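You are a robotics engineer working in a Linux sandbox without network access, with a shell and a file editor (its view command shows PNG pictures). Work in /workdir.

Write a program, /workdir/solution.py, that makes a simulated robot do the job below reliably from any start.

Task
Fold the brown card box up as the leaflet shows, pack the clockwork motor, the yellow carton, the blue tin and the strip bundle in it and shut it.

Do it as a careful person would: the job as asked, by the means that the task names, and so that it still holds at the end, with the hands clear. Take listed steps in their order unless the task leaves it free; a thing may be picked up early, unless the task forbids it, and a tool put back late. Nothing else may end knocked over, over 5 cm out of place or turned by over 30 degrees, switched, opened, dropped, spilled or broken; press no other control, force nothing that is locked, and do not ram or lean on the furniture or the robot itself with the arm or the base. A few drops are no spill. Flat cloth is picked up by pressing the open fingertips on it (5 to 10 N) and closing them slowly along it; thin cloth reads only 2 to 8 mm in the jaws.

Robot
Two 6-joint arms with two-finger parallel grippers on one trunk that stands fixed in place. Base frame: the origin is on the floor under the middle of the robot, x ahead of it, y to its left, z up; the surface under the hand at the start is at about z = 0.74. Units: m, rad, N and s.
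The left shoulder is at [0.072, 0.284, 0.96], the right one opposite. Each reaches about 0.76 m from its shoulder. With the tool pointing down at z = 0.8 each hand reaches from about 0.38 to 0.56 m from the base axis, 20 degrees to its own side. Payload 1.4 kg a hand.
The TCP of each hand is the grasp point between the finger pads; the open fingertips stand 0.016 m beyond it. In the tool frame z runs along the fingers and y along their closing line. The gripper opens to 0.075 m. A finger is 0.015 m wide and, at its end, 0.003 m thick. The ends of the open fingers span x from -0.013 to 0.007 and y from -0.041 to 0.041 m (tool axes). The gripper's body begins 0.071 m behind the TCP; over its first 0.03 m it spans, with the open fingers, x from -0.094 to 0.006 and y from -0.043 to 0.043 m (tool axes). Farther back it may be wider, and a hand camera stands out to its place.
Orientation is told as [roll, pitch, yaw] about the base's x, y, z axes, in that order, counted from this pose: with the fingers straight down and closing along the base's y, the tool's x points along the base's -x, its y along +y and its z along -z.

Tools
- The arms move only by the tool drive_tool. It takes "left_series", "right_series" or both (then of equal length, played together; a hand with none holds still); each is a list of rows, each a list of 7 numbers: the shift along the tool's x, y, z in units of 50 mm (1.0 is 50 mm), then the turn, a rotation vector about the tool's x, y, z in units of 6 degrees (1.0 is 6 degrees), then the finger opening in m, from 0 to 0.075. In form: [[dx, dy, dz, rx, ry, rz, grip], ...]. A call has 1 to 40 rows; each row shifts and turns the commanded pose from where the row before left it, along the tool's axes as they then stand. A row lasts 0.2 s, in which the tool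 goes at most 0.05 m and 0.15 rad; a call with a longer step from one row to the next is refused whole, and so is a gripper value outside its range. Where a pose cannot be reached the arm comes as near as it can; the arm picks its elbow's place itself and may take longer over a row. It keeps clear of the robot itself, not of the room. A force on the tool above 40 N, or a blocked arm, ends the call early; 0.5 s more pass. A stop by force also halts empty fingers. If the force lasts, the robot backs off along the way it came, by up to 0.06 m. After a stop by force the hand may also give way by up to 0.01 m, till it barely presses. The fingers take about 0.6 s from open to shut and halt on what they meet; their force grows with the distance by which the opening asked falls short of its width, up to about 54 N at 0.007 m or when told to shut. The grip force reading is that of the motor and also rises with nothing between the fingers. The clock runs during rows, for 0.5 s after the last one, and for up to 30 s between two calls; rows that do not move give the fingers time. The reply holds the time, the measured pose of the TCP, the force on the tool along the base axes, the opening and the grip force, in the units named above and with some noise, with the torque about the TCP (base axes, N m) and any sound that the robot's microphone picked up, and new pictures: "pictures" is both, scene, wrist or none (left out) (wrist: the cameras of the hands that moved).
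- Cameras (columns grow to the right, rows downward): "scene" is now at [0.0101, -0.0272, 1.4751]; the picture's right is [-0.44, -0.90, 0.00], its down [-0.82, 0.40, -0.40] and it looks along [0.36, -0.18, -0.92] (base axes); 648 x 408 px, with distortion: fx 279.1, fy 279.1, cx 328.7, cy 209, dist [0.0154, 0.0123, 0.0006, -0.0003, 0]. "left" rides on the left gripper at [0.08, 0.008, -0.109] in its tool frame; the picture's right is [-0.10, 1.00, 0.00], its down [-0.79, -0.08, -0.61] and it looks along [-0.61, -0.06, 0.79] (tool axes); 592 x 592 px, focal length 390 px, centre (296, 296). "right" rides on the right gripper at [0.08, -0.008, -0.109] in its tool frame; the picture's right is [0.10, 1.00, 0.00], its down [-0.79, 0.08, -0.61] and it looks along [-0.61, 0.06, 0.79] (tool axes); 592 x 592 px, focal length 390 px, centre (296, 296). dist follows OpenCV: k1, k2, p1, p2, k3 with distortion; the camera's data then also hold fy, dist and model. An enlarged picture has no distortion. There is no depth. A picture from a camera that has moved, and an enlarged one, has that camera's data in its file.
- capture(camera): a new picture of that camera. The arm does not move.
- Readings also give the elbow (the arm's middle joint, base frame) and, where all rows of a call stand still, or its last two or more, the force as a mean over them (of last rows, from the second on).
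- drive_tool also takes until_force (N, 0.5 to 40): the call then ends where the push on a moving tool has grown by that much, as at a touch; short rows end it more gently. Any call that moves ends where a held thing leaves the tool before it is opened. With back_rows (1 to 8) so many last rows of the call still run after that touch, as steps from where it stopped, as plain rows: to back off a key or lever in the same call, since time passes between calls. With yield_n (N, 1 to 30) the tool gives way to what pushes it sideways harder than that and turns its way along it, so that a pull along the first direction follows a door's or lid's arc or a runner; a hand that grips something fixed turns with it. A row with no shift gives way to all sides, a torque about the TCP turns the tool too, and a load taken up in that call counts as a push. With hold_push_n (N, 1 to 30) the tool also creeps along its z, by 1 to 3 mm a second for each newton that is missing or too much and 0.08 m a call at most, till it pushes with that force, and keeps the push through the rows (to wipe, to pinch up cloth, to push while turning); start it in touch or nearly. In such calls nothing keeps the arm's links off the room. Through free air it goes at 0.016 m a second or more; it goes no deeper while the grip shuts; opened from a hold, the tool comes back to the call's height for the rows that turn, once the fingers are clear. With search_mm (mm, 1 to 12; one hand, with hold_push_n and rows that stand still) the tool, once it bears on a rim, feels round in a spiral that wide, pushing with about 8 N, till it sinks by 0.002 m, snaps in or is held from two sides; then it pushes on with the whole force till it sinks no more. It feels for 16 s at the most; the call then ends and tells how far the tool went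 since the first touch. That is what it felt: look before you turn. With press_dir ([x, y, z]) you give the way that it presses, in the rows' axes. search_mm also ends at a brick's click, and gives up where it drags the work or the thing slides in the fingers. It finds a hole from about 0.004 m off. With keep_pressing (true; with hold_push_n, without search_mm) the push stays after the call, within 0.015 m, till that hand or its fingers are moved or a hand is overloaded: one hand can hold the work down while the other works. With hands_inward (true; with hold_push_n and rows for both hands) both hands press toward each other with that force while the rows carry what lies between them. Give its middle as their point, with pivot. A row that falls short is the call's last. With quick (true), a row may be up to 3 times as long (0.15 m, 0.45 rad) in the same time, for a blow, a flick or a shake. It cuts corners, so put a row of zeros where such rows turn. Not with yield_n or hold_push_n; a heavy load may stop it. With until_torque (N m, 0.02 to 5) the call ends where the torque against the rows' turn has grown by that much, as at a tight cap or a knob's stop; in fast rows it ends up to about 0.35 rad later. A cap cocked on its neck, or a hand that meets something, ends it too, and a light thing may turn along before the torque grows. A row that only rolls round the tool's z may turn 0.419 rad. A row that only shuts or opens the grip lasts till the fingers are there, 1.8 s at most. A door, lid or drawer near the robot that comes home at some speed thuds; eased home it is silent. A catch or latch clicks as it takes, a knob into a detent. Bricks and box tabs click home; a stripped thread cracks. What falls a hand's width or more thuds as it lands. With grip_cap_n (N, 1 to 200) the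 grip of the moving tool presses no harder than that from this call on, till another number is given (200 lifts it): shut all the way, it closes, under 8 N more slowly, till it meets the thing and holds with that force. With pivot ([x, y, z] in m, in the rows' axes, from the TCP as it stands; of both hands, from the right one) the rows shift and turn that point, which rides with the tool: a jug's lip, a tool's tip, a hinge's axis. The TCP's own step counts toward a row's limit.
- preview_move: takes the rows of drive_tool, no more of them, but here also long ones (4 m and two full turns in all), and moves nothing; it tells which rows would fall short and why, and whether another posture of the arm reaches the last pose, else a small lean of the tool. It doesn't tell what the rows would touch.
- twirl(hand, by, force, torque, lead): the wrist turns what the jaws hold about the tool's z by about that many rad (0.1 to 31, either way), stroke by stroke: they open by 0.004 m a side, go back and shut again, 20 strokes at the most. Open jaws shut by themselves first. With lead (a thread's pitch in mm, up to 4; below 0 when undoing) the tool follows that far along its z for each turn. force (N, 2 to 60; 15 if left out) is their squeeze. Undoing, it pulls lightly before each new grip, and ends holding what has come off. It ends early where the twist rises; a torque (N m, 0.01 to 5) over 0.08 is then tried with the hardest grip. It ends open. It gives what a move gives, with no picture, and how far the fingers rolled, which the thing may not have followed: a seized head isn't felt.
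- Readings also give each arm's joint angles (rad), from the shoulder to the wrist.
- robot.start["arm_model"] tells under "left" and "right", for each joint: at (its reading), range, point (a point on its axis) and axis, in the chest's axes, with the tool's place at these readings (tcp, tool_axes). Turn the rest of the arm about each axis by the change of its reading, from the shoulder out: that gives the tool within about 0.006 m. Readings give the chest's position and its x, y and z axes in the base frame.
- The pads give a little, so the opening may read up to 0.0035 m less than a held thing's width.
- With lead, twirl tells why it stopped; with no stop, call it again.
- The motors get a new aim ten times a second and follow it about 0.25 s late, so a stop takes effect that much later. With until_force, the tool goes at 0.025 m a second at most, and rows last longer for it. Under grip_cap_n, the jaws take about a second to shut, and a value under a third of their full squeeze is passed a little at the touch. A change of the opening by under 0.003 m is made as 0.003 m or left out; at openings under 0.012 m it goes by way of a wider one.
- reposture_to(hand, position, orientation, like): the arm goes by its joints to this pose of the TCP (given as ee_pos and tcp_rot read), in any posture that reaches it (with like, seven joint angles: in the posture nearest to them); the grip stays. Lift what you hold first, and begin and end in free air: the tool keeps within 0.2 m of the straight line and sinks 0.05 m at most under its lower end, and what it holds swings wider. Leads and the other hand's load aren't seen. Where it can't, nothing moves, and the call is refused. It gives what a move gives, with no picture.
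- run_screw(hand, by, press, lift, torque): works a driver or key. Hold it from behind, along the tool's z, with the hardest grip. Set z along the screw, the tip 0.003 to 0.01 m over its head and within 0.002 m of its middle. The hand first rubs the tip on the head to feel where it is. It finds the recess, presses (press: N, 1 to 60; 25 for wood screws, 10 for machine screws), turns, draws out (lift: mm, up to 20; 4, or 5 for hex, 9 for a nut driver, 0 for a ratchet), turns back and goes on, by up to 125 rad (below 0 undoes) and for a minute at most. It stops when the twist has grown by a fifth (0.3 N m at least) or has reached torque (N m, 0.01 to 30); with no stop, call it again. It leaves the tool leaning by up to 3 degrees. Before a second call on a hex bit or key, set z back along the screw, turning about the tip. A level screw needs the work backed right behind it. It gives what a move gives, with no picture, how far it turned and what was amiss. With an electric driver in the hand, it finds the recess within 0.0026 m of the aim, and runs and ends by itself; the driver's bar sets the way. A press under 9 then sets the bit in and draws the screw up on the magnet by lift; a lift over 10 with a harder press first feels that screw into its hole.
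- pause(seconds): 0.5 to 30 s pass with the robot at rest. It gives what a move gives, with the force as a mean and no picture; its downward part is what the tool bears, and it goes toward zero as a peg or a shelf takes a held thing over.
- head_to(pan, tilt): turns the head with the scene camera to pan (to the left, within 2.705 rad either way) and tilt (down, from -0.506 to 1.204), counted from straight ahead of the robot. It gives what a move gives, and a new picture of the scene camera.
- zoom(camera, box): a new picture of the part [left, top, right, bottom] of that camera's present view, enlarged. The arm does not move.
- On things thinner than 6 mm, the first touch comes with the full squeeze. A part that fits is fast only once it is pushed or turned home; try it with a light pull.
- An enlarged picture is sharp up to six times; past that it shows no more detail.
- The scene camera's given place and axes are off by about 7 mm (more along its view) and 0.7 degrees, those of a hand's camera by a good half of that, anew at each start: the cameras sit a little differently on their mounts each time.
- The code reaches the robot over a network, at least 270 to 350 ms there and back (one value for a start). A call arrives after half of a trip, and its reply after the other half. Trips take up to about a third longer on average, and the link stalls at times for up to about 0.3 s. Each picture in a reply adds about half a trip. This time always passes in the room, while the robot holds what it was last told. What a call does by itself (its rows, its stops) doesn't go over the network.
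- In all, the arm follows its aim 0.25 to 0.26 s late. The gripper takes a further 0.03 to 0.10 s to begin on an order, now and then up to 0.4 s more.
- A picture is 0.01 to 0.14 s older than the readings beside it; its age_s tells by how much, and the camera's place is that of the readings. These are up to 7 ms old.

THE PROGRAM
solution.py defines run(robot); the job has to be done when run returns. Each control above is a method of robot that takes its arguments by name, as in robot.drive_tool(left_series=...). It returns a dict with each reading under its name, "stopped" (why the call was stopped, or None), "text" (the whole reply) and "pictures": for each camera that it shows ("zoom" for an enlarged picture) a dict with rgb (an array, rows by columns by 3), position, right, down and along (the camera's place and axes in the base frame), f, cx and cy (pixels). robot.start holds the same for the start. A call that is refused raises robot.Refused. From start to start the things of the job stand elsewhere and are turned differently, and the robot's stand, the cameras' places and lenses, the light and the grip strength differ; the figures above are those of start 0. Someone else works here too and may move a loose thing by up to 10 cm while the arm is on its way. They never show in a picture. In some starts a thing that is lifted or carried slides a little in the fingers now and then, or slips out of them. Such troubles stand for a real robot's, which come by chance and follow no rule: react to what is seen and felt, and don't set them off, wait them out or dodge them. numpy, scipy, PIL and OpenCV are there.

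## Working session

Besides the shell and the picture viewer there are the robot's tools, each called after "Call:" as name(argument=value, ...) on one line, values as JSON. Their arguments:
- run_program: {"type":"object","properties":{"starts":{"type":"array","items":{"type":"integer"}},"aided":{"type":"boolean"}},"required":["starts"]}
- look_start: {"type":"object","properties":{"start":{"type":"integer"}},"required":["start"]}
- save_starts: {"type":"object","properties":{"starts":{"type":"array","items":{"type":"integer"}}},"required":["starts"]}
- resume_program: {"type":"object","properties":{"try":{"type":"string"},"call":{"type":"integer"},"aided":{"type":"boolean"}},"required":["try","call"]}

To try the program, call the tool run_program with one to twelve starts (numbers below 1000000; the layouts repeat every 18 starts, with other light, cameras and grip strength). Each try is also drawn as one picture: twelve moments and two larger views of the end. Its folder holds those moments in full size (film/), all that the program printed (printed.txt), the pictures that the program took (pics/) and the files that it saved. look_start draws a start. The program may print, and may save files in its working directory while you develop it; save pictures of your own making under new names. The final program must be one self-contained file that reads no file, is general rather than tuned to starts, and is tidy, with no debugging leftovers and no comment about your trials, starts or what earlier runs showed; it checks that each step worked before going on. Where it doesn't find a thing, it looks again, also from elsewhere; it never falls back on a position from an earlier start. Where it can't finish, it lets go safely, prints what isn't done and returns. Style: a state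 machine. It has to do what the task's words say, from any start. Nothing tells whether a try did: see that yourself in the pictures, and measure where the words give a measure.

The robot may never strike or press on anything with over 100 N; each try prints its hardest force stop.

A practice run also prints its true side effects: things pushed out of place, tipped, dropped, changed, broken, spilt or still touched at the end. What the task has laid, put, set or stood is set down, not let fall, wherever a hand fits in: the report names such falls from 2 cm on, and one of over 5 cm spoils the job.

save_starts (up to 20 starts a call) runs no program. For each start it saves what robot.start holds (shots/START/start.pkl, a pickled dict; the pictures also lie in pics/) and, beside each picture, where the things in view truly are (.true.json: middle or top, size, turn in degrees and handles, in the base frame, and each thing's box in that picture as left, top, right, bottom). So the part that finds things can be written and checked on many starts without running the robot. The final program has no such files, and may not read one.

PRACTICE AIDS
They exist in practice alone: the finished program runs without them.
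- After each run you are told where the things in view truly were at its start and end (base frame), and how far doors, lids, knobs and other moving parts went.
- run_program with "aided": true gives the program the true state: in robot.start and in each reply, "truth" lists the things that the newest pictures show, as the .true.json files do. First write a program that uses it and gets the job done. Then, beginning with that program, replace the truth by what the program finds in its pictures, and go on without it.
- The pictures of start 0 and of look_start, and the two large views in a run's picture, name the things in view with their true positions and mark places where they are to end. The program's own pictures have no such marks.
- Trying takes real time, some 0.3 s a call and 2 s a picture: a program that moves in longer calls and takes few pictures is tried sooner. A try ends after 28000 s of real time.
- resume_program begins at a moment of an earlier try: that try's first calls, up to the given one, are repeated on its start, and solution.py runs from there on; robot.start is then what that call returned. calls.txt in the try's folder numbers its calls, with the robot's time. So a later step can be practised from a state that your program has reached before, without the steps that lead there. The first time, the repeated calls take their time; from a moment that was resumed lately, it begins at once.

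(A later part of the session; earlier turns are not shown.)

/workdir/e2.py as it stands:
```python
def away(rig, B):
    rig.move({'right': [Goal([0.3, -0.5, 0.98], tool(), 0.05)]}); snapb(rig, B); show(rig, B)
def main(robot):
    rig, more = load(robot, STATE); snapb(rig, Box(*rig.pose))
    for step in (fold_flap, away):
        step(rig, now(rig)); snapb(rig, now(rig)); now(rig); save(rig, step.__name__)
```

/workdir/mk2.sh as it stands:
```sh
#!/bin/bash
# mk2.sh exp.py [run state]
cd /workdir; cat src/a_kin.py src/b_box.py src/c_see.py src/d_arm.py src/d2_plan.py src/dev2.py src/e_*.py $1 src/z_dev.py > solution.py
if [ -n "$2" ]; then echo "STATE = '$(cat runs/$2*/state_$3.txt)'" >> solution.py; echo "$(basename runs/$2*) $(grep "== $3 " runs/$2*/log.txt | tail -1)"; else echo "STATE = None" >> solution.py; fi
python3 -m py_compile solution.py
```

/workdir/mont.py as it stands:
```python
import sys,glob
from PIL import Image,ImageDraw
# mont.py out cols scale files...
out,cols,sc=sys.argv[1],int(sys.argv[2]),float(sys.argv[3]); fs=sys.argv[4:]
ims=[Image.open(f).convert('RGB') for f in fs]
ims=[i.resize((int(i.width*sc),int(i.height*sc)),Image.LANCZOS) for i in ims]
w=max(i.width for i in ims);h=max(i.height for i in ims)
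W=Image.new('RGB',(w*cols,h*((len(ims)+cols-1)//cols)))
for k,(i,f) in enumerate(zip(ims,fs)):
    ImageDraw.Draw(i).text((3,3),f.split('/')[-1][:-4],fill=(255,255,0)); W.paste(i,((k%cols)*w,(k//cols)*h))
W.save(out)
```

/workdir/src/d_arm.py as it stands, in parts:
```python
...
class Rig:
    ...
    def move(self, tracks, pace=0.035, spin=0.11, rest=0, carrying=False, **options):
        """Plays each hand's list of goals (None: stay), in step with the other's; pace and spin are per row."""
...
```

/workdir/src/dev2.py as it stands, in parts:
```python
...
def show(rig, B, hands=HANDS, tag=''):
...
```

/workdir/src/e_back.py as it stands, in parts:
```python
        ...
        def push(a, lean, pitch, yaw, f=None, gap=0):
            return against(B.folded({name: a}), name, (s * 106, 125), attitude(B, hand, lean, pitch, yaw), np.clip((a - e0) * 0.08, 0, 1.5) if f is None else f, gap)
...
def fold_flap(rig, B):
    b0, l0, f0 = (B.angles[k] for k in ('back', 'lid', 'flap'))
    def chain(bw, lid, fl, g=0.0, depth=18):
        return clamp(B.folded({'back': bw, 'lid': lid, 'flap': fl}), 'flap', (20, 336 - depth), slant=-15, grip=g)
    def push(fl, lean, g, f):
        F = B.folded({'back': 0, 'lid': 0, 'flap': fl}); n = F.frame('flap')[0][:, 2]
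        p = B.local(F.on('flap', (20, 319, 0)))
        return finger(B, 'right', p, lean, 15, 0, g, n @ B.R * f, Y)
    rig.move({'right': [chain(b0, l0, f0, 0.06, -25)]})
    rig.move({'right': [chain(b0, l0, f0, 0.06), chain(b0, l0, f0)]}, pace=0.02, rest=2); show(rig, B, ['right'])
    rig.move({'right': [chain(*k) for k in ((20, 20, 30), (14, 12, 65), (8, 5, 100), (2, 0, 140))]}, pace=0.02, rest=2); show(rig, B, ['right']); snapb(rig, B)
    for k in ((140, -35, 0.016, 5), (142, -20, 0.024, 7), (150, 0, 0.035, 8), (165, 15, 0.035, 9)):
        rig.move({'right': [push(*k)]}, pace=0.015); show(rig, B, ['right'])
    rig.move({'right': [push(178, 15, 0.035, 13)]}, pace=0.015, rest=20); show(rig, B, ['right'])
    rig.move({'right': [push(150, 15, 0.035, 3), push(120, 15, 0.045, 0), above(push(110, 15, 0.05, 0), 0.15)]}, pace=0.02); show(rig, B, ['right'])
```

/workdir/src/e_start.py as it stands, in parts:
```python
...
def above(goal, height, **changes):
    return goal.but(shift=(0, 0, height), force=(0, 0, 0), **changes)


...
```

```bash
cd /workdir && cat src/d2_plan.py src/dev2.py src/z_dev.py src/e_start.py
```

```text
# ---------------------------------------------------------------- choosing poses


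def panel_points(name, step=14.0):
    corners = np.array(PANELS[name][3], float)
    grid = np.stack(np.meshgrid(*[np.arange(a + 3, b, step) for a, b in zip(corners.min(0), corners.max(0))]), -1).reshape(-1, 2)
    points = np.vstack([grid[inside(corners, grid)], EDGES[name][0][::2]])
    return np.c_[points, np.full(len(points), CARD / 2)]


POINTS = {name: panel_points(name) for name in PANELS}


def raised_card(*boxes):
    points = np.vstack([box.on(name, POINTS[name]) for box in boxes for name in PANELS])
    return points[points[:, 2] > TABLE + 0.015]


def links(rig, hand, goals):
    """Capsules of an arm at its goals, both where it is told to go and where it comes to lie."""
    arm = rig.arms[hand]
    postures = [(arm.joints_for(goal), goal.grip) for goal in goals]
    postures += [(ik(hand, goal.p, goal.R)[0], goal.grip) for goal in goals if goal.force.any()]
    return np.vstack([capsules(hand, *posture) for posture in postures])


def room(rig, hand, goals, other=None, card=None, fingers=False):
    """The least room (m) that an arm has at these goals: to its joints' ends, the robot, the room, the other arm and the card."""
    arm = rig.arms[hand]
    least = np.inf
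    for goal in goals:
        told, (lies, play) = arm.joints_for(goal), ik(hand, goal.p, goal.R)
        least = min(least, 0.15 * min(play, (told - Q_LOW).min(), (Q_HIGH - told).min(), told[2] - FORE_BEND - 0.15))
        if least < -0.02:
            return least
        told, lies = capsules(hand, told, goal.grip), capsules(hand, lies, goal.grip)
        middles, radii = beads(lies[2:-4])
        least = min(least, body_clearance(told), body_clearance(lies), (middles[:, 2] - radii).min() - TABLE - 0.01,
                    rig.wall - (middles[:, 1] + radii).max(), leaflet_clearance(rig, *beads(lies[2:])))
        if other is not None:
            least = min(least, clearance(np.vstack([told, lies]), other) - 0.015)
        if card is not None and len(card):
            middles, radii = beads(lies[2:] if fingers else lies[2:-4])
            least = min(least, (cdist(middles, card).min(1) - radii).min())
    return least


def leaflet_clearance(rig, middles, radii):
    return (rig.leaflet + 0.25 * (middles[:, 2] - TABLE) - middles[:, 0] - radii).min()


def choose(room_of, *ranges, enough=0.02):
    """Settings, one from each range, that leave enough room or else the most; a range lists its values by preference."""
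    picks = [0] * len(ranges)
    known = {}

    def merit(picks):
        key = tuple(picks)
        if key not in known:
            known[key] = min(room_of(*[values[k] for values, k in zip(ranges, picks)]), enough) - 0.0004 * sum(picks)
        return known[key]

    while True:
        near = [picks[:i] + [k] + picks[i + 1:] for i, values in enumerate(ranges) for k in range(len(values))]
        best = max(near, key=merit)
        if merit(best) <= merit(picks) and merit(picks) < enough / 2:
            best = max([list(map(int, row)) for row in np.random.default_rng(len(known)).integers(list(map(len, ranges)), size=(60, len(ranges)))], key=merit)
        if merit(best) <= merit(picks):
            log('   choose', [values[k] for values, k in zip(ranges, picks)], round(merit(picks) * 1000), len(known))
            return [values[k] for values, k in zip(ranges, picks)]
        picks = best


def other_hand(hand):
    return HANDS[1 - HANDS.index(hand)]


def finger(box, hand, point, lean=25, pitch=0, yaw=90, grip=0.0, force=(0, 0, 0), pad=None):
    """A goal in the box's axes for the shut fingertips, or for the tip of the finger on the side that pad points to.

    The hand leans to its own side, pitches away from the robot, and has its camera toward the robot at yaw 0."""
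    s = SIDE[hand]
    R = box.tool(-s * yaw, s * lean, pitch)
    p = box.at(*point) - 0.005 * np.clip(-5 * R[2, 0], -1, 1) * R[:, 0]
    if pad is not None:
        p -= np.sign(R[:, 1] @ box.R @ pad) * grip / 2 * R[:, 1]
    return Goal(p, R, grip, box.R @ np.array(force, float))


def holder(rig, hand, box, xs, ys, force, work, boxes):
    """A pose in which a hand presses the card down, clear of the other hand's work and of the raised card."""
    other, card = links(rig, other_hand(hand), work), raised_card(*boxes)

    def goal(x, y, *turns):
        return finger(box, hand, (x, y, CARD), *turns, force=force)

    return goal(*choose(lambda *settings: room(rig, hand, [goal(*settings)], other, card, True),
                        xs, ys, (25, 15, 35, 5, 45), (0, 10, -10, 20, -20, 30), (90, 70, 110, 50, 130)))


BLADE = np.array([(6 - t * (13 + 0.75 * h), s * (3 + 0.123 * h), -h) for h in range(0, 80, 5) for t in (0, 0.25, 0.5, 0.75, 1) for s in (1, -1)])


def first_touch(box, name, spot, R):
    """Where the shut fingers, with their tips at a spot of the flat blank, reach deepest into a panel's outer face (mm)."""
    M, shift = box.frame(name)
    local = np.vstack([(box.on(name, (*spot, 0)) + BLADE @ R.T / 1000 - shift) @ M * 1000, (*spot, 0)])
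    local = local[inside(PANELS[name][3], local)]
    return local[local[:, 2].argmax()]


def against(box, name, spot, R, force=0.0, gap=0.0):
    """A goal for the shut fingers to lie against a panel's outer face."""
    inward = box.frame(name)[0][:, 2]
    return Goal(box.on(name, (*spot, -first_touch(box, name, spot, R)[2] - gap)), R, 0.0, inward * force)


def attitude(box, hand, lean=25, pitch=0, yaw=90):
    """Tool axes: the hand leans to its own side, pitches away from the robot, and has its camera toward the robot at yaw 0."""
    return box.tool(-SIDE[hand] * yaw, SIDE[hand] * lean, pitch)


import pickle, time
_log = open('log.txt', 'w', buffering=1)
np.set_printoptions(precision=1, suppress=True, linewidth=200)
def log(*a): print(*a, file=_log)
NAMES = {'left side': 'far', 'right side': 'near', 'left front ear': 'far front ear', 'right front ear': 'near front ear', 'front wall': 'front', 'wall top': 'top', 'inner wall': 'inner',
         'left back ear': 'far back ear', 'right back ear': 'near back ear', 'back wall': 'back', 'lid': 'lid', 'left lid wing': 'far wing', 'right lid wing': 'near wing', 'lid flap': 'flap'}
SHORT = {'far': 'FS', 'near': 'NS', 'far front ear': 'FFE', 'near front ear': 'NFE', 'front': 'FW', 'top': 'WT', 'inner': 'IW', 'far back ear': 'FBE', 'near back ear': 'NBE', 'back': 'BW', 'lid': 'LID', 'far wing': 'FWG', 'near wing': 'NWG', 'flap': 'FL'}
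def true_box(r):
    T = {t['name']: t for t in r.get('truth', [])}
    if 'brown card box' not in T: return None
    b = T['brown card box']; yaw = b['yaw'] % 360
    ang = {v: T['brown card box ' + k]['now'] for k, v in NAMES.items() if 'brown card box ' + k in T}
    P = [(np.array(PANELS[v][1]), np.array(T['brown card box ' + k]['pivot'][:2]) * 1000) for k, v in NAMES.items() if 'brown card box ' + k in T and PANELS[v][0] == 'base']
    B = Box(*b['centre'][:2], yaw, ang); B.tilt = b['tilt']; B.z = b['centre'][2]; B.seen = set(ang); B.T = T
    if len(P) > 1 and b['tilt'] == 0:
        a = np.array([p[0] for p in P] + [(0, 0)], float); w = np.array([p[1] for p in P] + [np.array(b['centre'][:2]) * 1000])
        a0, w0 = a - a.mean(0), w - w.mean(0)
        y2 = np.degrees(np.arctan2((a0[:, 0] * w0[:, 1] - a0[:, 1] * w0[:, 0]).sum(), (a0 * w0).sum())) % 360
        y2 = np.clip(y2, yaw - .5, yaw + .5); c = (w.mean(0) - turn(Z, y2)[:2, :2] @ a.mean(0)) / 1000
        B.__init__(*c, y2, ang)
    return B
def show(rig, B, hands=HANDS, tag=''):
    f = lambda v: ' '.join('%.0f' % x for x in v)
    r = rig.reply; out = ['%.0f%s' % (r['t'], tag and ' ' + tag)]
    for h in hands:
        a = rig.arms[h]
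        out.append('%s[%s]e[%s]F[%s]%s' % (h[0], f(B.local(a.p)), f((a.p - a.goal.p) @ B.R * 1000), f(a.force @ B.R), 'o%.1f' % (a.opening * 1000) if a.opening > 0.0005 else ''))
    T = truth(rig)
    if T: out += ['| %s %.0f%s' % (f(B.local(T.origin)[:2]), (T.pose[2] - B.pose[2] + 180) % 360 - 180, '/%.0f' % T.tilt if T.tilt else '')] + ['%s%.0f' % (SHORT[k], T.angles[k]) for k in SHORT if abs(T.angles[k]) > 1.5]
    log(*out)
    for line in r['text'].split('\n'):
        if line.strip() and not any(line.startswith(k) for k in ['t:', 'left_', 'right_', 'chest', 'head pan', 'left joints allow', 'right joints allow', 'stops so far']): log('   #', line[:150])
CN = 'upper elbow fore j4 j5 j6 rail1 rail2 stalk cam f f f f'.split()
_plan = Rig.plan
def _checked(self, tracks, pace, spin):
    rows = _plan(self, tracks, pace, spin)
    for h, G in rows.items():
        m = [self.arms[h].room(g) for g in G]; k = int(np.argmin(m))
        if m[k] < 0.01: log('   !! ik', h, k, len(G), np.array2string(self.arms[h].joints_for(G[k]), precision=2), round(m[k], 2))
        m = [body_clearance(capsules(h, self.arms[h].joints_for(g), g.grip)) for g in G]; k = int(np.argmin(m))
        if m[k] < 0: log('   !! body', h, k, len(G), round(m[k], 3))
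        m = [(lambda c: (np.minimum(c[:, 2], c[:, 5]) - c[:, 6]).min() - TABLE)(capsules(h, ik(h, g.p, g.R)[0], g.grip)[2:10]) for g in G]; k = int(np.argmin(m))
        if m[k] < 0.02: log('   !! low', h, k, len(G), round(m[k], 3))
    n = len(G); at = lambda h, k: rows[h][k] if h in rows else self.arms[h].goal
    gs = [clearance(*[capsules(h, self.arms[h].joints_for(at(h, k)), at(h, k).grip) for h in HANDS]) for k in range(n)]
    if min(gs) < 0.005:
        k = int(np.argmin(gs)); A, C = [capsules(h, self.arms[h].joints_for(at(h, k)), at(h, k).grip) for h in HANDS]
        D = np.array([[clearance(a[None], c[None]) for c in C] for a in A]); i, j = np.unravel_index(D.argmin(), D.shape)
        log('   !! gap', k, n, round(min(gs), 3), CN[i], CN[j])
    return rows
Rig.plan = _checked
import base64, zlib
class Counted:
    def __init__(s, robot, n=0): s._r, s.n, s.start, s.Refused = robot, n, robot.start, robot.Refused; s.truth = robot.start.get('truth', [])
    def __getattr__(s, name):
        def f(**k):
            r = getattr(s._r, name)(**k); s.n += 1
            s.truth = r.get('truth', s.truth)
            return r
        return f
def truth(rig):
    T = true_box({'truth': rig.robot.truth})
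    if T is None: return None
    g = getattr(rig, 'gauge', None)
    if g is not None:
        a, b = g; R = turn(Z, b[2] - a[2])[:2, :2]
        T.__init__(*(b[:2] + R @ (T.pose[:2] - a[:2])), T.pose[2] + b[2] - a[2], T.angles)
    if hasattr(rig, 'last'):
        for k in PANELS:
            if k not in T.seen: T.angles[k] = rig.last.get(k, 0.0)
    rig.last = dict(T.angles)
    return T
def save(rig, name, **more):
    d = {k: v for k, v in rig.__dict__.items() if k not in ('robot', 'reply', 'arms', 'scene')}
    sc = dict(rig.scene.__dict__, rgb=None)
    arms = {h: dict(a.__dict__, goal=a.goal.__dict__) for h, a in rig.arms.items()}
    open('state_%s.txt' % name, 'w').write(base64.b64encode(zlib.compress(pickle.dumps((rig.robot.n, d, sc, arms, more)))).decode())
    log('== %s call %d' % (name, rig.robot.n))
def load(robot, text):
    n, d, sc, arms, more = pickle.loads(zlib.decompress(base64.b64decode(text)))
    rig = object.__new__(Rig); rig.leaflet = 0.63; rig.__dict__.update(d, robot=Counted(robot, n), reply=robot.start, arms={}, scene=object.__new__(View)); rig.scene.__dict__.update(sc)
    for h, a in arms.items():
        rig.arms[h] = object.__new__(Arm); rig.arms[h].__dict__.update({'bias': np.zeros(3)} | a, goal=Goal(**a['goal']))
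    return rig, more
def snap(rig, B, wrist=()):
    rig.close_view([B.at(x, y, z) for x in (-150, 150) for y in (-200, 300) for z in (0, 100)], 0)
    for h in wrist: rig.robot.capture(camera=h)
def snapb(rig, B):
    rig.close_view([B.at(x, y, z) for x in (-120, 120) for y in (20, 300) for z in (0, 100)], 0)
def peek(rig, B, x, y, z, r=90):
    rig.close_view([B.at(x + a, y + b, z) for a in (-r, r) for b in (-r, r)], 0)
def pad(B, x, y, z, R, grip, side, force=(0, 0, 0)):
    """goal with the pad tip of the finger lying toward box direction `side` at x,y,z"""
    s = np.sign(R[:, 1] @ B.R @ np.array(side, float))
    return Goal(B.at(x, y, z) - s * grip / 2 * R[:, 1] - 0.005 * R[:, 0], R, grip, B.R @ np.array(force, float))
def GG(B, x, y, z, R, grip=0.0, force=(0, 0, 0)):
    return Goal(B.at(x, y, z) - 0.005 * R[:, 0], R, grip, B.R @ np.array(force, float))
cs = lambda a: (np.cos(np.radians(a)), np.sin(np.radians(a)))

def run(robot):
    import traceback
    try:
        main(robot)
    except Exception:
        log(*[l for l in traceback.format_exc().split('\n') if l.strip(' ^~')][-7:])
def tool(yaw=0.0, about_x=0.0, about_y=0.0):
    return turn(Y, about_y) @ turn(X, about_x) @ turn(Z, yaw) @ DOWN


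def parked(rig, hand):
    return Goal([0.29, min(rig.wall - 0.14, 0.4) if hand == 'left' else -0.46, 0.94], tool(), OPEN)


def reachable(rig, hand, goal, room=0.15):
    """Whether the arm takes this pose with room to spare and clear of the robot's own plate and the wall."""
    q, left = ik(hand, goal.p, goal.R)
    parts = capsules(hand, q, goal.grip)[3:]
    ends, radii = np.vstack([parts[:, :3], parts[:, 3:6]]), np.tile(parts[:, 6], 2)
    return left > room and ((ends[:, 0] - radii > 0.185) | (ends[:, 2] - radii > 0.97)).all() and (ends[:, 1] + radii < rig.wall - 0.02).all()


def looking_at(rig, hand, target, yaw, lean, pitch, distance, off_axis=20.0):
    """A pose near the one given from which the hand's camera has target this far off the fingers' direction."""
    s, angle = SIDE[hand], np.radians(off_axis)
    changes = [(a, b, c) for a in range(-40, 41, 20) for b in range(-10, 21, 10) for c in range(-30, 31, 10)]
    for a, b, c in sorted(changes, key=lambda change: np.linalg.norm(np.multiply(change, (0.5, 1, 1)))):
        R = tool(-s * (yaw + a), -s * (lean + b), pitch + c)
        goal = Goal(target - R @ ([0.08, 0, -0.125] + distance * np.array([-np.sin(angle), 0, np.cos(angle)])), R, OPEN)
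        if reachable(rig, hand, goal) and goal.p[2] > TABLE + 0.06:
            return goal
    return None


SURVEY = ((90, 70, 0, -10, 0.23, 32), (110, 90, 30, 0, 0.3, 20), (100, 45, 20, -20, 0.33, 20), (90, 0, 25, -10, 0.3, 20), (120, 10, -5, -20, 0.28, 20))


def survey(rig):
    box = find_blank(rig.scene)
    rig.edge, rig.wall = table_extent(rig.scene, box)
    rig.move({hand: [rig.arms[hand].goal.but(shift=(0, 0, 0.01)), parked(rig, hand)] for hand in HANDS})
    box = find_blank(rig.aim_head(-0.1, 1.1))
    if box is None:
        raise Failed('the blank is not in view')
    view = rig.close_view(blank_outline(box)[0])
    box = calibrate(rig, box, [shot(rig, None, view, box)])
    shots = [shot(rig, None, view, box)]
    for hand in HANDS:
        s, arm = SIDE[hand], rig.arms[hand]
        mounts = []
        for along, *pose in SURVEY:
            goal = looking_at(rig, hand, box.at(0, 70 - s * along, 0), *pose)
            if goal is not None:
                rig.move({hand: [goal]}, pictures='wrist')
                view = rig.hand_view(hand)
                mounts.append(arm.measure_mount(view))
                shots.append(shot(rig, hand, view, box))
        log(hand, [None if m is None else (m * 1000).round(1) for m in mounts], [x is not None for x in shots])
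        arm.mount[:3] = np.median([m for m in mounts if m is not None], 0)
        rig.move({hand: [parked(rig, hand)]})
    return calibrate(rig, box, [x for x in shots if x is not None])


def press(box, hand, x, y, force, yaw=90, lean=30, pitch=0):
    """Shut fingertips pressing on the flat card."""
    s = SIDE[hand]
    return Goal(box.at(x, y, CARD + 2), box.tool(-s * yaw, s * lean, pitch), 0.0, (0, 0, -force))


def above(goal, height, **changes):
    return goal.but(shift=(0, 0, height), force=(0, 0, 0), **changes)


def slide_blank(rig, box, target, push=7.0):
    """Draws the blank over the table with a fingertip of each hand."""
    spots = {'left': (0, -70), 'right': (0, 190)}
    start = {hand: press(box, hand, *spots[hand], push, 70, 25) for hand in HANDS}
    rig.move({hand: [above(start[hand], 0.09), above(start[hand], 0.02)] for hand in HANDS})
    tracks = {hand: [start[hand]] for hand in HANDS}
    for t in np.linspace(0, 1, 5):
        now = Box(*(box.pose + t * (target.pose - box.pose)))
        for hand in HANDS:
            way = target.at(*spots[hand], 0) - box.at(*spots[hand], 0)
            goal = press(now, hand, *spots[hand], push, 70, 25)
            tracks[hand].append(goal.but(force=goal.force + 0.45 * push * way / (np.linalg.norm(way) + 0.005)))
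    rig.move(tracks, pace=0.012, rest=1)
    show(rig, target)
    rig.move({hand: [above(tracks[hand][-1], 0.003), above(tracks[hand][-1], 0.06)] for hand in HANDS}, pace=0.02)
```

```bash
cd /workdir && cat src/e_fold.py; cat s1.py; cat dry.py; cat last.sh
```

```text
def now(rig):
    T = truth(rig); rig.pose = T.pose
    return T.folded({})


def push_far_side(rig, B):
    th0 = B.angles['far']
    def push(a, y, lean, t, yaw, f=None, gap=0):
        c, s = cs(a); w = cs(t + 7); f = min(5.5, (a - th0) * 0.2) if f is None else f
        if a < 95 + t: x, z = -91.5 - 55.3 * c - 1.5 * s - 14 * w[1] - 3, 1.5 + 55.3 * s - 1.5 * c - 14 * w[0]
        else: x, z = -91.5 - 42 * c - 4.5 * s, 1.5 + 42 * s - 1.5 * c
        d = np.array([cs(min(90 - a, 20))[0], 0, cs(min(90 - a, 20))[1]])
        return finger(B, 'left', (x - gap, y, max(z, 3)), lean, t, yaw, force=f * d / (d @ [s, 0, c]))
    k = choose(lambda *k: room(rig, 'left', [push(th0, *k, gap=12), push(138, *k)]), (-25, -40), (30, 20, 40), (5, 10, 15, 20, 25), (90, 105))
    hold = holder(rig, 'right', B, (-15, 0, 15), (30, 45, 60), (-3, 0, -18), [push(a, *k) for a in (50, 90, 138)], [B, B.folded({'far': 135})])
    rig.move({'right': [above(hold, 0.08), above(hold, 0.01), hold.but(force=(0, 0, -18))], 'left': [above(push(th0, *k, gap=12), 0.05), push(th0, *k, gap=12), None]}); show(rig, B)
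    rig.move({'left': [push(a, *k) for a in (th0, 30, 40, 50, 60, 75, 90, 105, 120, 138)], 'right': [hold]}, pace=0.015); show(rig, B)
    crease_side(rig, B, 'far', k, hold)
    B = now(rig)
    push = lambda a, y, *k, **o: against(B.folded({'near': a}), 'near', (134, y), attitude(B, 'left', *k), **o)
    other = links(rig, 'right', [hold])
    k = choose(lambda *k: room(rig, 'left', [push(60, *k, gap=10), push(150, *k, force=15)], other), (-25, -40), (30, 20, 40), (15, 25, 5), (90, 105))
    rig.move({'left': [above(push(60, *k, gap=10), 0.07), push(60, *k, gap=10)], 'right': [hold.but(force=(0, 0, -16))]})
    rig.move({'left': [push(a, *k, force=(a - 60) / 20) for a in (70, 90, 110, 130)]}, pace=0.015); show(rig, B)
    crease_side(rig, B, 'near', k, hold)


def crease_side(rig, B, name, k, hold):
    s = 1 if name == 'near' else -1
    push = lambda a, **o: against(B.folded({name: a}), name, (s * 134, k[0]), attitude(B, 'left', *k[1:]), **o)
    rig.move({'left': [push(135, force=4), push(142, force=10), push(152, force=15)]}, pace=0.012, rest=20); show(rig, B)
    rig.move({'left': [push(135, force=3), push(110), push(80, gap=10), above(push(80, gap=10), 0.05)], 'right': [hold.but(force=(0, 0, -16))]}, pace=0.025); show(rig, B)


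def fold_ears(rig, B, end=152):
    for side, s in (('near', 1), ('far', -1)):
        name = side + ' front ear'; e0 = B.angles[name]
        def push(a, lean, pitch, yaw, f=None, gap=0):
            return against(B.folded({name: a}), name, (s * 102, -127), attitude(B, 'left', lean, pitch, yaw), np.clip((a - e0) * 0.08, 0, 1.5) if f is None else f, gap)
        other = links(rig, 'right', [rig.arms['right'].goal])
        def merit(*k):
            height = max(abs(first_touch(B.folded({name: a}), name, (s * 102, -127), attitude(B, 'left', *k))[0]) for a in (e0, 30, 60)) - 90
            return min(room(rig, 'left', [push(e0, *k, gap=14), push(90, *k), push(end, *k)], other), (42 - height) / 1000)
        k = choose(merit, (45, 35, 55), (10, 20, 0), (90, 120, 60, 30, 0))
        rig.move({'left': [above(push(e0, *k, gap=14), 0.08), push(e0, *k, gap=14)]})
        rig.move({'left': [push(a, *k) for a in np.linspace(e0, 40, 4)]}, pace=0.015); show(rig, B, ['left'])
        rig.move({'left': [push(a, *k) for a in np.linspace(60, end, 6)]}, pace=0.015, rest=20); show(rig, B, ['left'])
        rig.move({'left': [push(120, *k, 0.5), push(95, *k, 0), push(78, *k, 0, 6), above(push(78, *k, 0, 6), 0.08)]}, pace=0.025); show(rig, B, ['left'])


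def front_goal(B, y, z, lean=8, g=0.04, F=(0, 0, 0), side=-Y, pitch=15, x=0):
    return pad(B, x, y, z, turn(B.R @ X, lean) @ B.tool(0, 0, pitch), g, side, F)


def start_front(rig, B):
    P = lambda *k, **o: front_goal(B, *k, pitch=0, **o)
    rig.move({'left': [P(-207, 90), P(-207, 10)]})
    rig.touch_down({'left': P(-207, 0)})
    rig.move({'left': [P(-207, -2), P(-191, -2.5), P(-195, -2.5, F=(0, 6, -1))]}, pace=0.006)
    def lift(a, t, N, f=None):
        c, s = cs(a); f = min(2.5, a * 0.15 + 0.3) if f is None else f
        return P(-81.5 - 115 * c, 115 * s, t, F=N * np.array([0, c, -s]) + f * np.array([0, s, c]))
    rig.move({'left': [lift(a, 8 - a / 5, min(9, 7 + a / 8)) for a in (4, 9, 15, 22, 32)]}, pace=0.01, rest=2); show(rig, B, ['left'])
    rig.move({'left': [lift(20, 4, 4, f=0), lift(10, 4, 1, f=0), P(-210, 20)]}, pace=0.025); show(rig, B, ['left'])


def raise_front(rig, B):
    P = lambda *k: front_goal(B, *k)
    def chain(fw, wt, g=0.0, F=0, depth=28):
        p = B.local(B.folded({'front': fw, 'top': wt, 'inner': 0}).on('inner', (0, -197 + depth, 1.5))); c, s = cs(fw)
        return P(p[1], p[2], 90 - fw - wt, g, (0, F * s, F * c))
    g = 0.05
    rig.move({'left': [P(-215, 20, 45, g), P(-210, 1, 45, g)]})
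    rig.move({'left': [P(-192, 1, 45, g), P(-180, 6, 48, g), P(-168, 16, 48, g), chain(0, 45, g), chain(0, 45)]}, pace=0.01, rest=2); show(rig, B, ['left'])
    rig.move({'left': [chain(*k) for k in ((15, 40, 0, 4), (35, 35, 0, 4), (60, 30, 0, 3), (80, 25, 0, 2), (87, 25, 0, 2))]}, pace=0.015); show(rig, B, ['left'])
    rig.move({'left': [chain(70, 25), chain(55, 25, 0.04), chain(55, 25, 0.04, depth=-25)]}, pace=0.015); show(rig, B)


def hold_near_side(rig, B):
    def H(x, z, g, F=(0, 0, 0), t=0): return finger(B, 'right', (x, 20, z), 35, t, 90, g, F)
    rig.move({'right': [above(rig.arms['right'].goal, 0.005), above(rig.arms['right'].goal, 0.08), H(108, 85, 0.05), H(100, 15, 0.05)]})
    rig.move({'right': [H(96, 10, 0.03), H(93, 3, 0.012, (0, 0, -6)), H(91.5, 3, 0, (0, 0, -6), -2), H(91.5, 3, 0, (0, -2, -15), -2)]}, pace=0.015, rest=1); show(rig, B)


def roll_front(rig, B):
    P = lambda y, z, lean, g, F=(0, 0, 0): front_goal(B, y, z, lean, g, F, Y)
    rig.move({'left': [P(-100, 140, 20, .06), P(-165, 130, 25, .06), P(-155, 80, 25, .06)]})
    for k in ((-120, 90, 20, .06, (0, 1, 0)), (-85, 95, 15, .06, (0, 2, 0)), (-58, 86, 10, .06, (0, 2, -1)), (-44, 70, 5, .06, (0, 0, -3)), (-42, 56, 5, .06, (0, -1, -4)), (-43, 42, 0, .06, (0, -2, -5)), (-48, 30, 0, .055, (0, -3, -5))):
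        rig.move({'left': [P(*k)]}, pace=0.012, rest=1); show(rig, B, ['left'])
    snap(rig, B); now(rig); save(rig, 'over')
    for g in (0.04, 0.02, 0.0):
        rig.move({'left': [P(-78 + g * 500, 24, 0, g, (0, 0, -3))]}, pace=0.012, rest=2); show(rig, B, ['left'])
    rig.move({'left': [P(-63, 26, 0, 0.03), P(-63, 100, 0, 0.03), P(-160, 130, 20, 0.03)]}, pace=0.02); show(rig, B)




def true_sides(rig, B):
    other = links(rig, 'right', [rig.arms['right'].goal])
    for name, s in (('far', -1), ('near', 1)):
        push = lambda a, y, *k, **o: against(B.folded({name: a}), name, (s * 134, y), attitude(B, 'left', *k), **o)
        a0 = B.angles[name]
        k = choose(lambda *k: room(rig, 'left', [push(a0, *k, gap=12), push(95, *k, force=4)], other), (-25, -40), (30, 20, 40), (15, 25, 5), (90, 105))
        rig.move({'left': [above(push(a0, *k, gap=12), 0.06), push(a0, *k, gap=12)]})
        rig.move({'left': [push(a0, *k), push(97, *k, force=3)]}, pace=0.012, rest=3); show(rig, B, ['left'])
        rig.move({'left': [push(85, *k, gap=10), above(push(85, *k, gap=10), 0.06)]}, pace=0.025); show(rig, B, ['left'])
def main(robot):
    rig, more = load(robot, STATE)
    B = Box(*rig.pose); snap(rig, B)
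    hold = GG(B, -120, 0, 3, B.tool(-90, 25, 10), 0, (0, 0, -15))
    g = 0.04; y = 20
    R = lambda t, l=28: B.tool(90, -l, t)
    rig.move({'left': [above(hold, 0.08), above(hold, 0.01)], 'right': [pad(B, 156, y, 80, R(8), g, X), pad(B, 156, y, 10, R(8), g, X)]})
    rig.touch_down({'left': hold, 'right': pad(B, 156, y, 0, R(8), g, X)})
    rig.move({'right': [pad(B, 156, y, -2, R(8), g, X), pad(B, 141, y, -2.5, R(8), g, X), pad(B, 145, y, -2.5, R(8), g, X, (-6, 0, -1))], 'left': [hold, hold, hold.but(force=B.R @ [2, 0, -15])]}, pace=0.006); show(rig, B)
    def lift(a, t, d, N, l=28, f=None, g=g):
        c, s = cs(a); f = min(1.5, a * 0.07 + 0.3) if f is None else f
        p = B.local(B.at(-91.5 + 238 * c, y, 238 * s) + d / 1000 * R(t, 0)[:, 2])
        return pad(B, *p, R(t, l), g, X, N * np.array([-c, 0, -s]) + f * np.array([-s, 0, c]))
    for aa in ((4, 9), (15, 22), (30, 38), (45,), (52,)):
        rig.move({'right': [lift(a, 8, 0, min(11, 7 + a / 6)) for a in aa]}, pace=0.02); show(rig, B)
    rig.move({'right': [lift(a, 8, 0, 4, f=0) for a in (40, 30, 20)]}, pace=0.025); show(rig, B)
    rig.move({'right': [pad(B, 150, y, 60, R(10), g, X), pad(B, 160, y, 30, R(12), 0.06, X)], 'left': [hold]}, pace=0.02); show(rig, B)
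    snap(rig, B, ['right']); save(rig, 'set')
    g = 0.06
    rig.move({'right': [pad(B, 156, y, -1, R(12), g, X), pad(B, 141, y, -1, R(12), g, X), pad(B, 143, y, -1, R(12), g, X, (-4, 0, 0))]}, pace=0.01); show(rig, B)
    for k in ((8, 25, 5, 4, 28), (15, 45, 10, 4, 25), (22, 50, 28, 1, 25), (32, 52, 30, 0, 25), (42, 48, 32, 0, 25), (55, 35, 32, 0, 25)):
        rig.move({'right': [lift(*k, g=g)]}, pace=0.02); show(rig, B)
    rig.move({'right': [lift(55, 35, 32, 0, 25, g=0)]}, rest=2); show(rig, B)
    snap(rig, B, ['right']); save(rig, 'up')
"""kinematic dry run of a resumed solution.py"""
import os,sys; os.chdir('/tmp'); G={}
exec(open('/workdir/solution.py').read(),G); import numpy as np
class Robot:

    start={'truth':[]}
    class Refused(Exception): pass
    def __getattr__(s,n):
        def f(**k):
            r={'stopped':None,'text':'','t':0,'pictures':{}}
            for h,a in RIG[0].arms.items():
                p,R=G['fk'](h,G['ik'](h,np.maximum(a.goal.p,[-9,-9,0.742])+a.bias,a.goal.R)[0]-a.offset+a.sag)[:2]
                r[h+'_ee_pos']=p-0.016*R[:,2]; r[h+'_tcp_rot']=G['Rot'].from_matrix(R@G['DOWN']).as_euler('xyz'); r[h+'_opening']=a.goal.grip; r[h+'_grasp_force']=0; r[h+'_ft_force']=-a.goal.force
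            return r
        return f
RIG=[]; load=G['load']
def ld(r,t):
    rig,m=load(r,t); RIG.append(rig); rig.reply={'t':0,'text':''}; return rig,m
G['load']=ld; G['snap']=G['snapb']=G['peek']=lambda *a,**k:None
tr=G['truth']; G['truth']=lambda rig: G['Box'](*getattr(rig,'want',rig.pose),getattr(rig,'last',{})|eval(os.environ.get('ANG','{}'))) if sys._getframe(1).f_code.co_name!='show' else None
G['run'](Robot())
L=open('log.txt').read().split('\n')
for i,l in enumerate(L):
    if '!!' in l or 'Error' in l or 'choose' in l: print(l[:600],'->',next((x[:40] for x in L[i+1:] if '!!' not in x),''))
print('dry done',len(L))
#!/bin/bash
# last.sh cols scale pattern
cd /workdir; R=$(ls -d runs/* | sort -V | tail -1); sed -E "s/ (FS|NS|FFE|NFE|FW|WT|IW)(89|90|91)//g" $R/log.txt | cut -c1-230 | tail -${4:-200}; [ -n "$1" ] && python3 mont.py pics/a.png $1 $2 $(ls $R/pics/*.png | grep -v /000_ | grep -E "$3")
```

```bash
cd /workdir && python3 - <<'E'
import re
s=open('src/e_back.py').read()
a=s.index("    for k in ((140, -35, 0.016, 5)")
s=s[:a]+"""    for k in ((140, -35, 0.016, 4), (150, -20, 0.024, 5), (172, -10, 0.03, 5)):
        rig.move({'right': [push(*k)]}, pace=0.015); show(rig, B, ['right'])
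    rig.move({'right': [push(178, -10, 0.03, 7)]}, pace=0.015, rest=20); show(rig, B, ['right'])
    rig.move({'right': [push(150, -10, 0.035, 2), push(120, -10, 0.045, 0), above(push(110, -10, 0.05, 0), 0.15)]}, pace=0.02); show(rig, B, ['right'])
"""
open('src/e_back.py','w').write(s)
E
./mk2.sh e2.py 056 away; ANG="{'lid':27,'back':25}" python3 dry.py
```

```text
056_start5 == away call 188
dry done 11
```

Call:
resume_program(try="056_start5", call=188, aided=true)

```text
start 5: the program ran to its end; ended at 480 s after 14 calls; force stops 0; side effects: spares box front is still touched; spares box inner is still touched; picture: runs/058_start5/film.png
truly, at the start (base frame, m): brown card box middle [0.406, -0.016, 0.741], turned -170.0 degrees; brown card box inside top [0.406, -0.018, 0.743], turned -170.0 degrees; yellow carton middle [0.293, 0.322, 0.751], turned 83.0 degrees; blue tin middle [0.36, 0.245, 0.751], turned 101.0 degrees; strip bundle middle [0.418, -0.434, 0.748], turned 124.0 degrees; brown card box right back ear middle [0.307, -0.143, 0.741], turned to 0.0 degrees (shut 90.0, open 0.0); brown card box right front ear middle [0.27, 0.069, 0.741], turned to -0.0 degrees (shut 90.0, open 0.0); brown card box right lid wing middle [0.336, -0.248, 0.741], turned to 0.0 degrees (shut 90.0, open 0.0); brown card box right side middle [0.288, -0.037, 0.741], turned to 0.0 degrees (shut 90.0, open 0.0); brown card box back wall middle [0.425, -0.124, 0.741], turned to -0.0 degrees (shut 90.0, open 0.0); brown card box wall top middle [0.382, 0.122, 0.741], turned to -0.0 degrees (shut 90.0, open 0.0); brown card box inner wall middle [0.377, 0.152, 0.741], turned to -0.0 degrees (shut 90.0, open 0.0); brown card box front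 wall middle [0.387, 0.091, 0.741], turned to -0.0 degrees (shut 90.0, open 0.0); brown card box lid middle [0.442, -0.226, 0.741], turned to 0.0 degrees (shut 90.0, open 0.0); brown card box lid flap middle [0.459, -0.324, 0.741], turned to 0.0 degrees (shut 90.0, open 0.0); brown card box left back ear middle [0.542, -0.102, 0.741], turned to 0.0 degrees (shut 90.0, open 0.0)
truly, at the end (base frame, m): brown card box middle [0.429, 0.035, 0.741], turned 159.0 degrees; clockwork motor middle [0.646, -0.328, 0.751], turned 173.0 degrees; brown card box inside top [0.429, 0.033, 0.743], turned 159.0 degrees; yellow carton middle [0.293, 0.322, 0.751], turned 83.0 degrees; blue tin middle [0.36, 0.245, 0.751], turned 101.0 degrees; strip bundle middle [0.418, -0.434, 0.748], turned 124.0 degrees; brown card box inner wall middle [0.456, 0.105, 0.769], turned to 90.0 degrees (shut 90.0, open 0.0); brown card box front wall middle [0.458, 0.111, 0.769], turned to 89.6 degrees (shut 90.0, open 0.0); brown card box wall top middle [0.457, 0.108, 0.796], turned to 90.6 degrees (shut 90.0, open 0.0); brown card box right front ear middle [0.398, 0.13, 0.769], turned to 89.6 degrees (shut 90.0, open 0.0); brown card box left front ear middle [0.515, 0.086, 0.769], turned to 89.6 degrees (shut 90.0, open 0.0); brown card box right side middle [0.343, 0.067, 0.769], turned to 89.3 degrees (shut 90.0, open 0.0); brown card box left side middle [0.515, 0.002, 0.769], turned to 89.3 degrees (shut 90.0, open 0.0); brown card box right back ear middle [0.344, -0.016, 0.769], turned to 91.7 degrees (shut 90.0, open 0.0); brown card box left back ear middle [0.461, -0.06, 0.769], turned to 92.0 degrees (shut 90.0, open 0.0); brown card box back wall middle [0.391, -0.068, 0.743],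 turned to 2.6 degrees (shut 90.0, open 0.0)
truly, parts that move: brown card box right back ear turns from 90 (shut) to 0 (open) degrees: 0 at the start, -49.1 to 159 on the way, 91.7 at the end; brown card box right front ear turns from 90 (shut) to 0 (open) degrees: -0 at the start, -49.1 to 149.4 on the way, 89.6 at the end; brown card box right lid wing turns from 90 (shut) to 0 (open) degrees: 0 at the start, 0 to 147.4 on the way, 84.9 at the end; brown card box right side turns from 90 (shut) to 0 (open) degrees: 0 at the start, -0.2 to 152.5 on the way, 89.3 at the end; brown card box back wall turns from 90 (shut) to 0 (open) degrees: -0 at the start, -0.1 to 28 on the way, 2.6 at the end; brown card box wall top turns from 90 (shut) to 0 (open) degrees: -0 at the start, -0.1 to 97.2 on the way, 90.6 at the end; brown card box inner wall turns from 90 (shut) to 0 (open) degrees: -0 at the start, -0 to 107.9 on the way, 90 at the end; brown card box front wall turns from 90 (shut) to 0 (open) degrees: -0 at the start, -0 to 90.5 on the way, 89.6 at the end
```

```bash
cd /workdir && ./last.sh 2 0.7 zoom
```

```text
458 r[22 242 170]e[-1 1 1]F[-0 -1 -1]o2.1 | 0 -0 -0 FBE92 NBE92 BW25 LID26 FWG85 NWG85
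462 r[20 265 27]e[-3 -3 1]F[0 1 -1]o2.1 | -0 -0 0 FBE92 NBE92 BW25 LID3 FWG85 NWG85 FL138
464 r[20 261 16]e[6 -1 -2]F[-1 -2 -3]o16.2 | -0 -0 0 FBE92 NBE92 BW25 FWG85 NWG85 FL140
466 r[20 253 11]e[6 -1 -4]F[-1 -2 -3]o23.7 | -0 -0 0 FBE92 NBE92 BW25 FWG85 NWG85 FL156
467 r[19 251 8]e[4 5 3]F[-1 -1 -8]o29.7 | -0 -0 0 FBE92 NBE92 BW25 FWG85 NWG85 FL164
472 r[18 251 8]e[4 5 5]F[-1 -0 -11]o29.7 | -0 -0 0 FBE92 NBE92 BW25 FWG85 NWG85 FL165
476 r[12 257 175]e[-2 1 -2]F[0 -0 1]o51.0 | -0 -0 0 FBE92 NBE92 BW25 FWG85 NWG85 FL98
== fold_flap call 199
479 l[11 -76 25]e[-1 4 4]F[0 -0 -17]o8.7 r[-63 548 239]e[-1 -2 -1]F[0 0 1]o51.0 | -0 0 0 FBE92 NBE92 BW3 LID6 FWG85 NWG85 FL98
== away call 202
```

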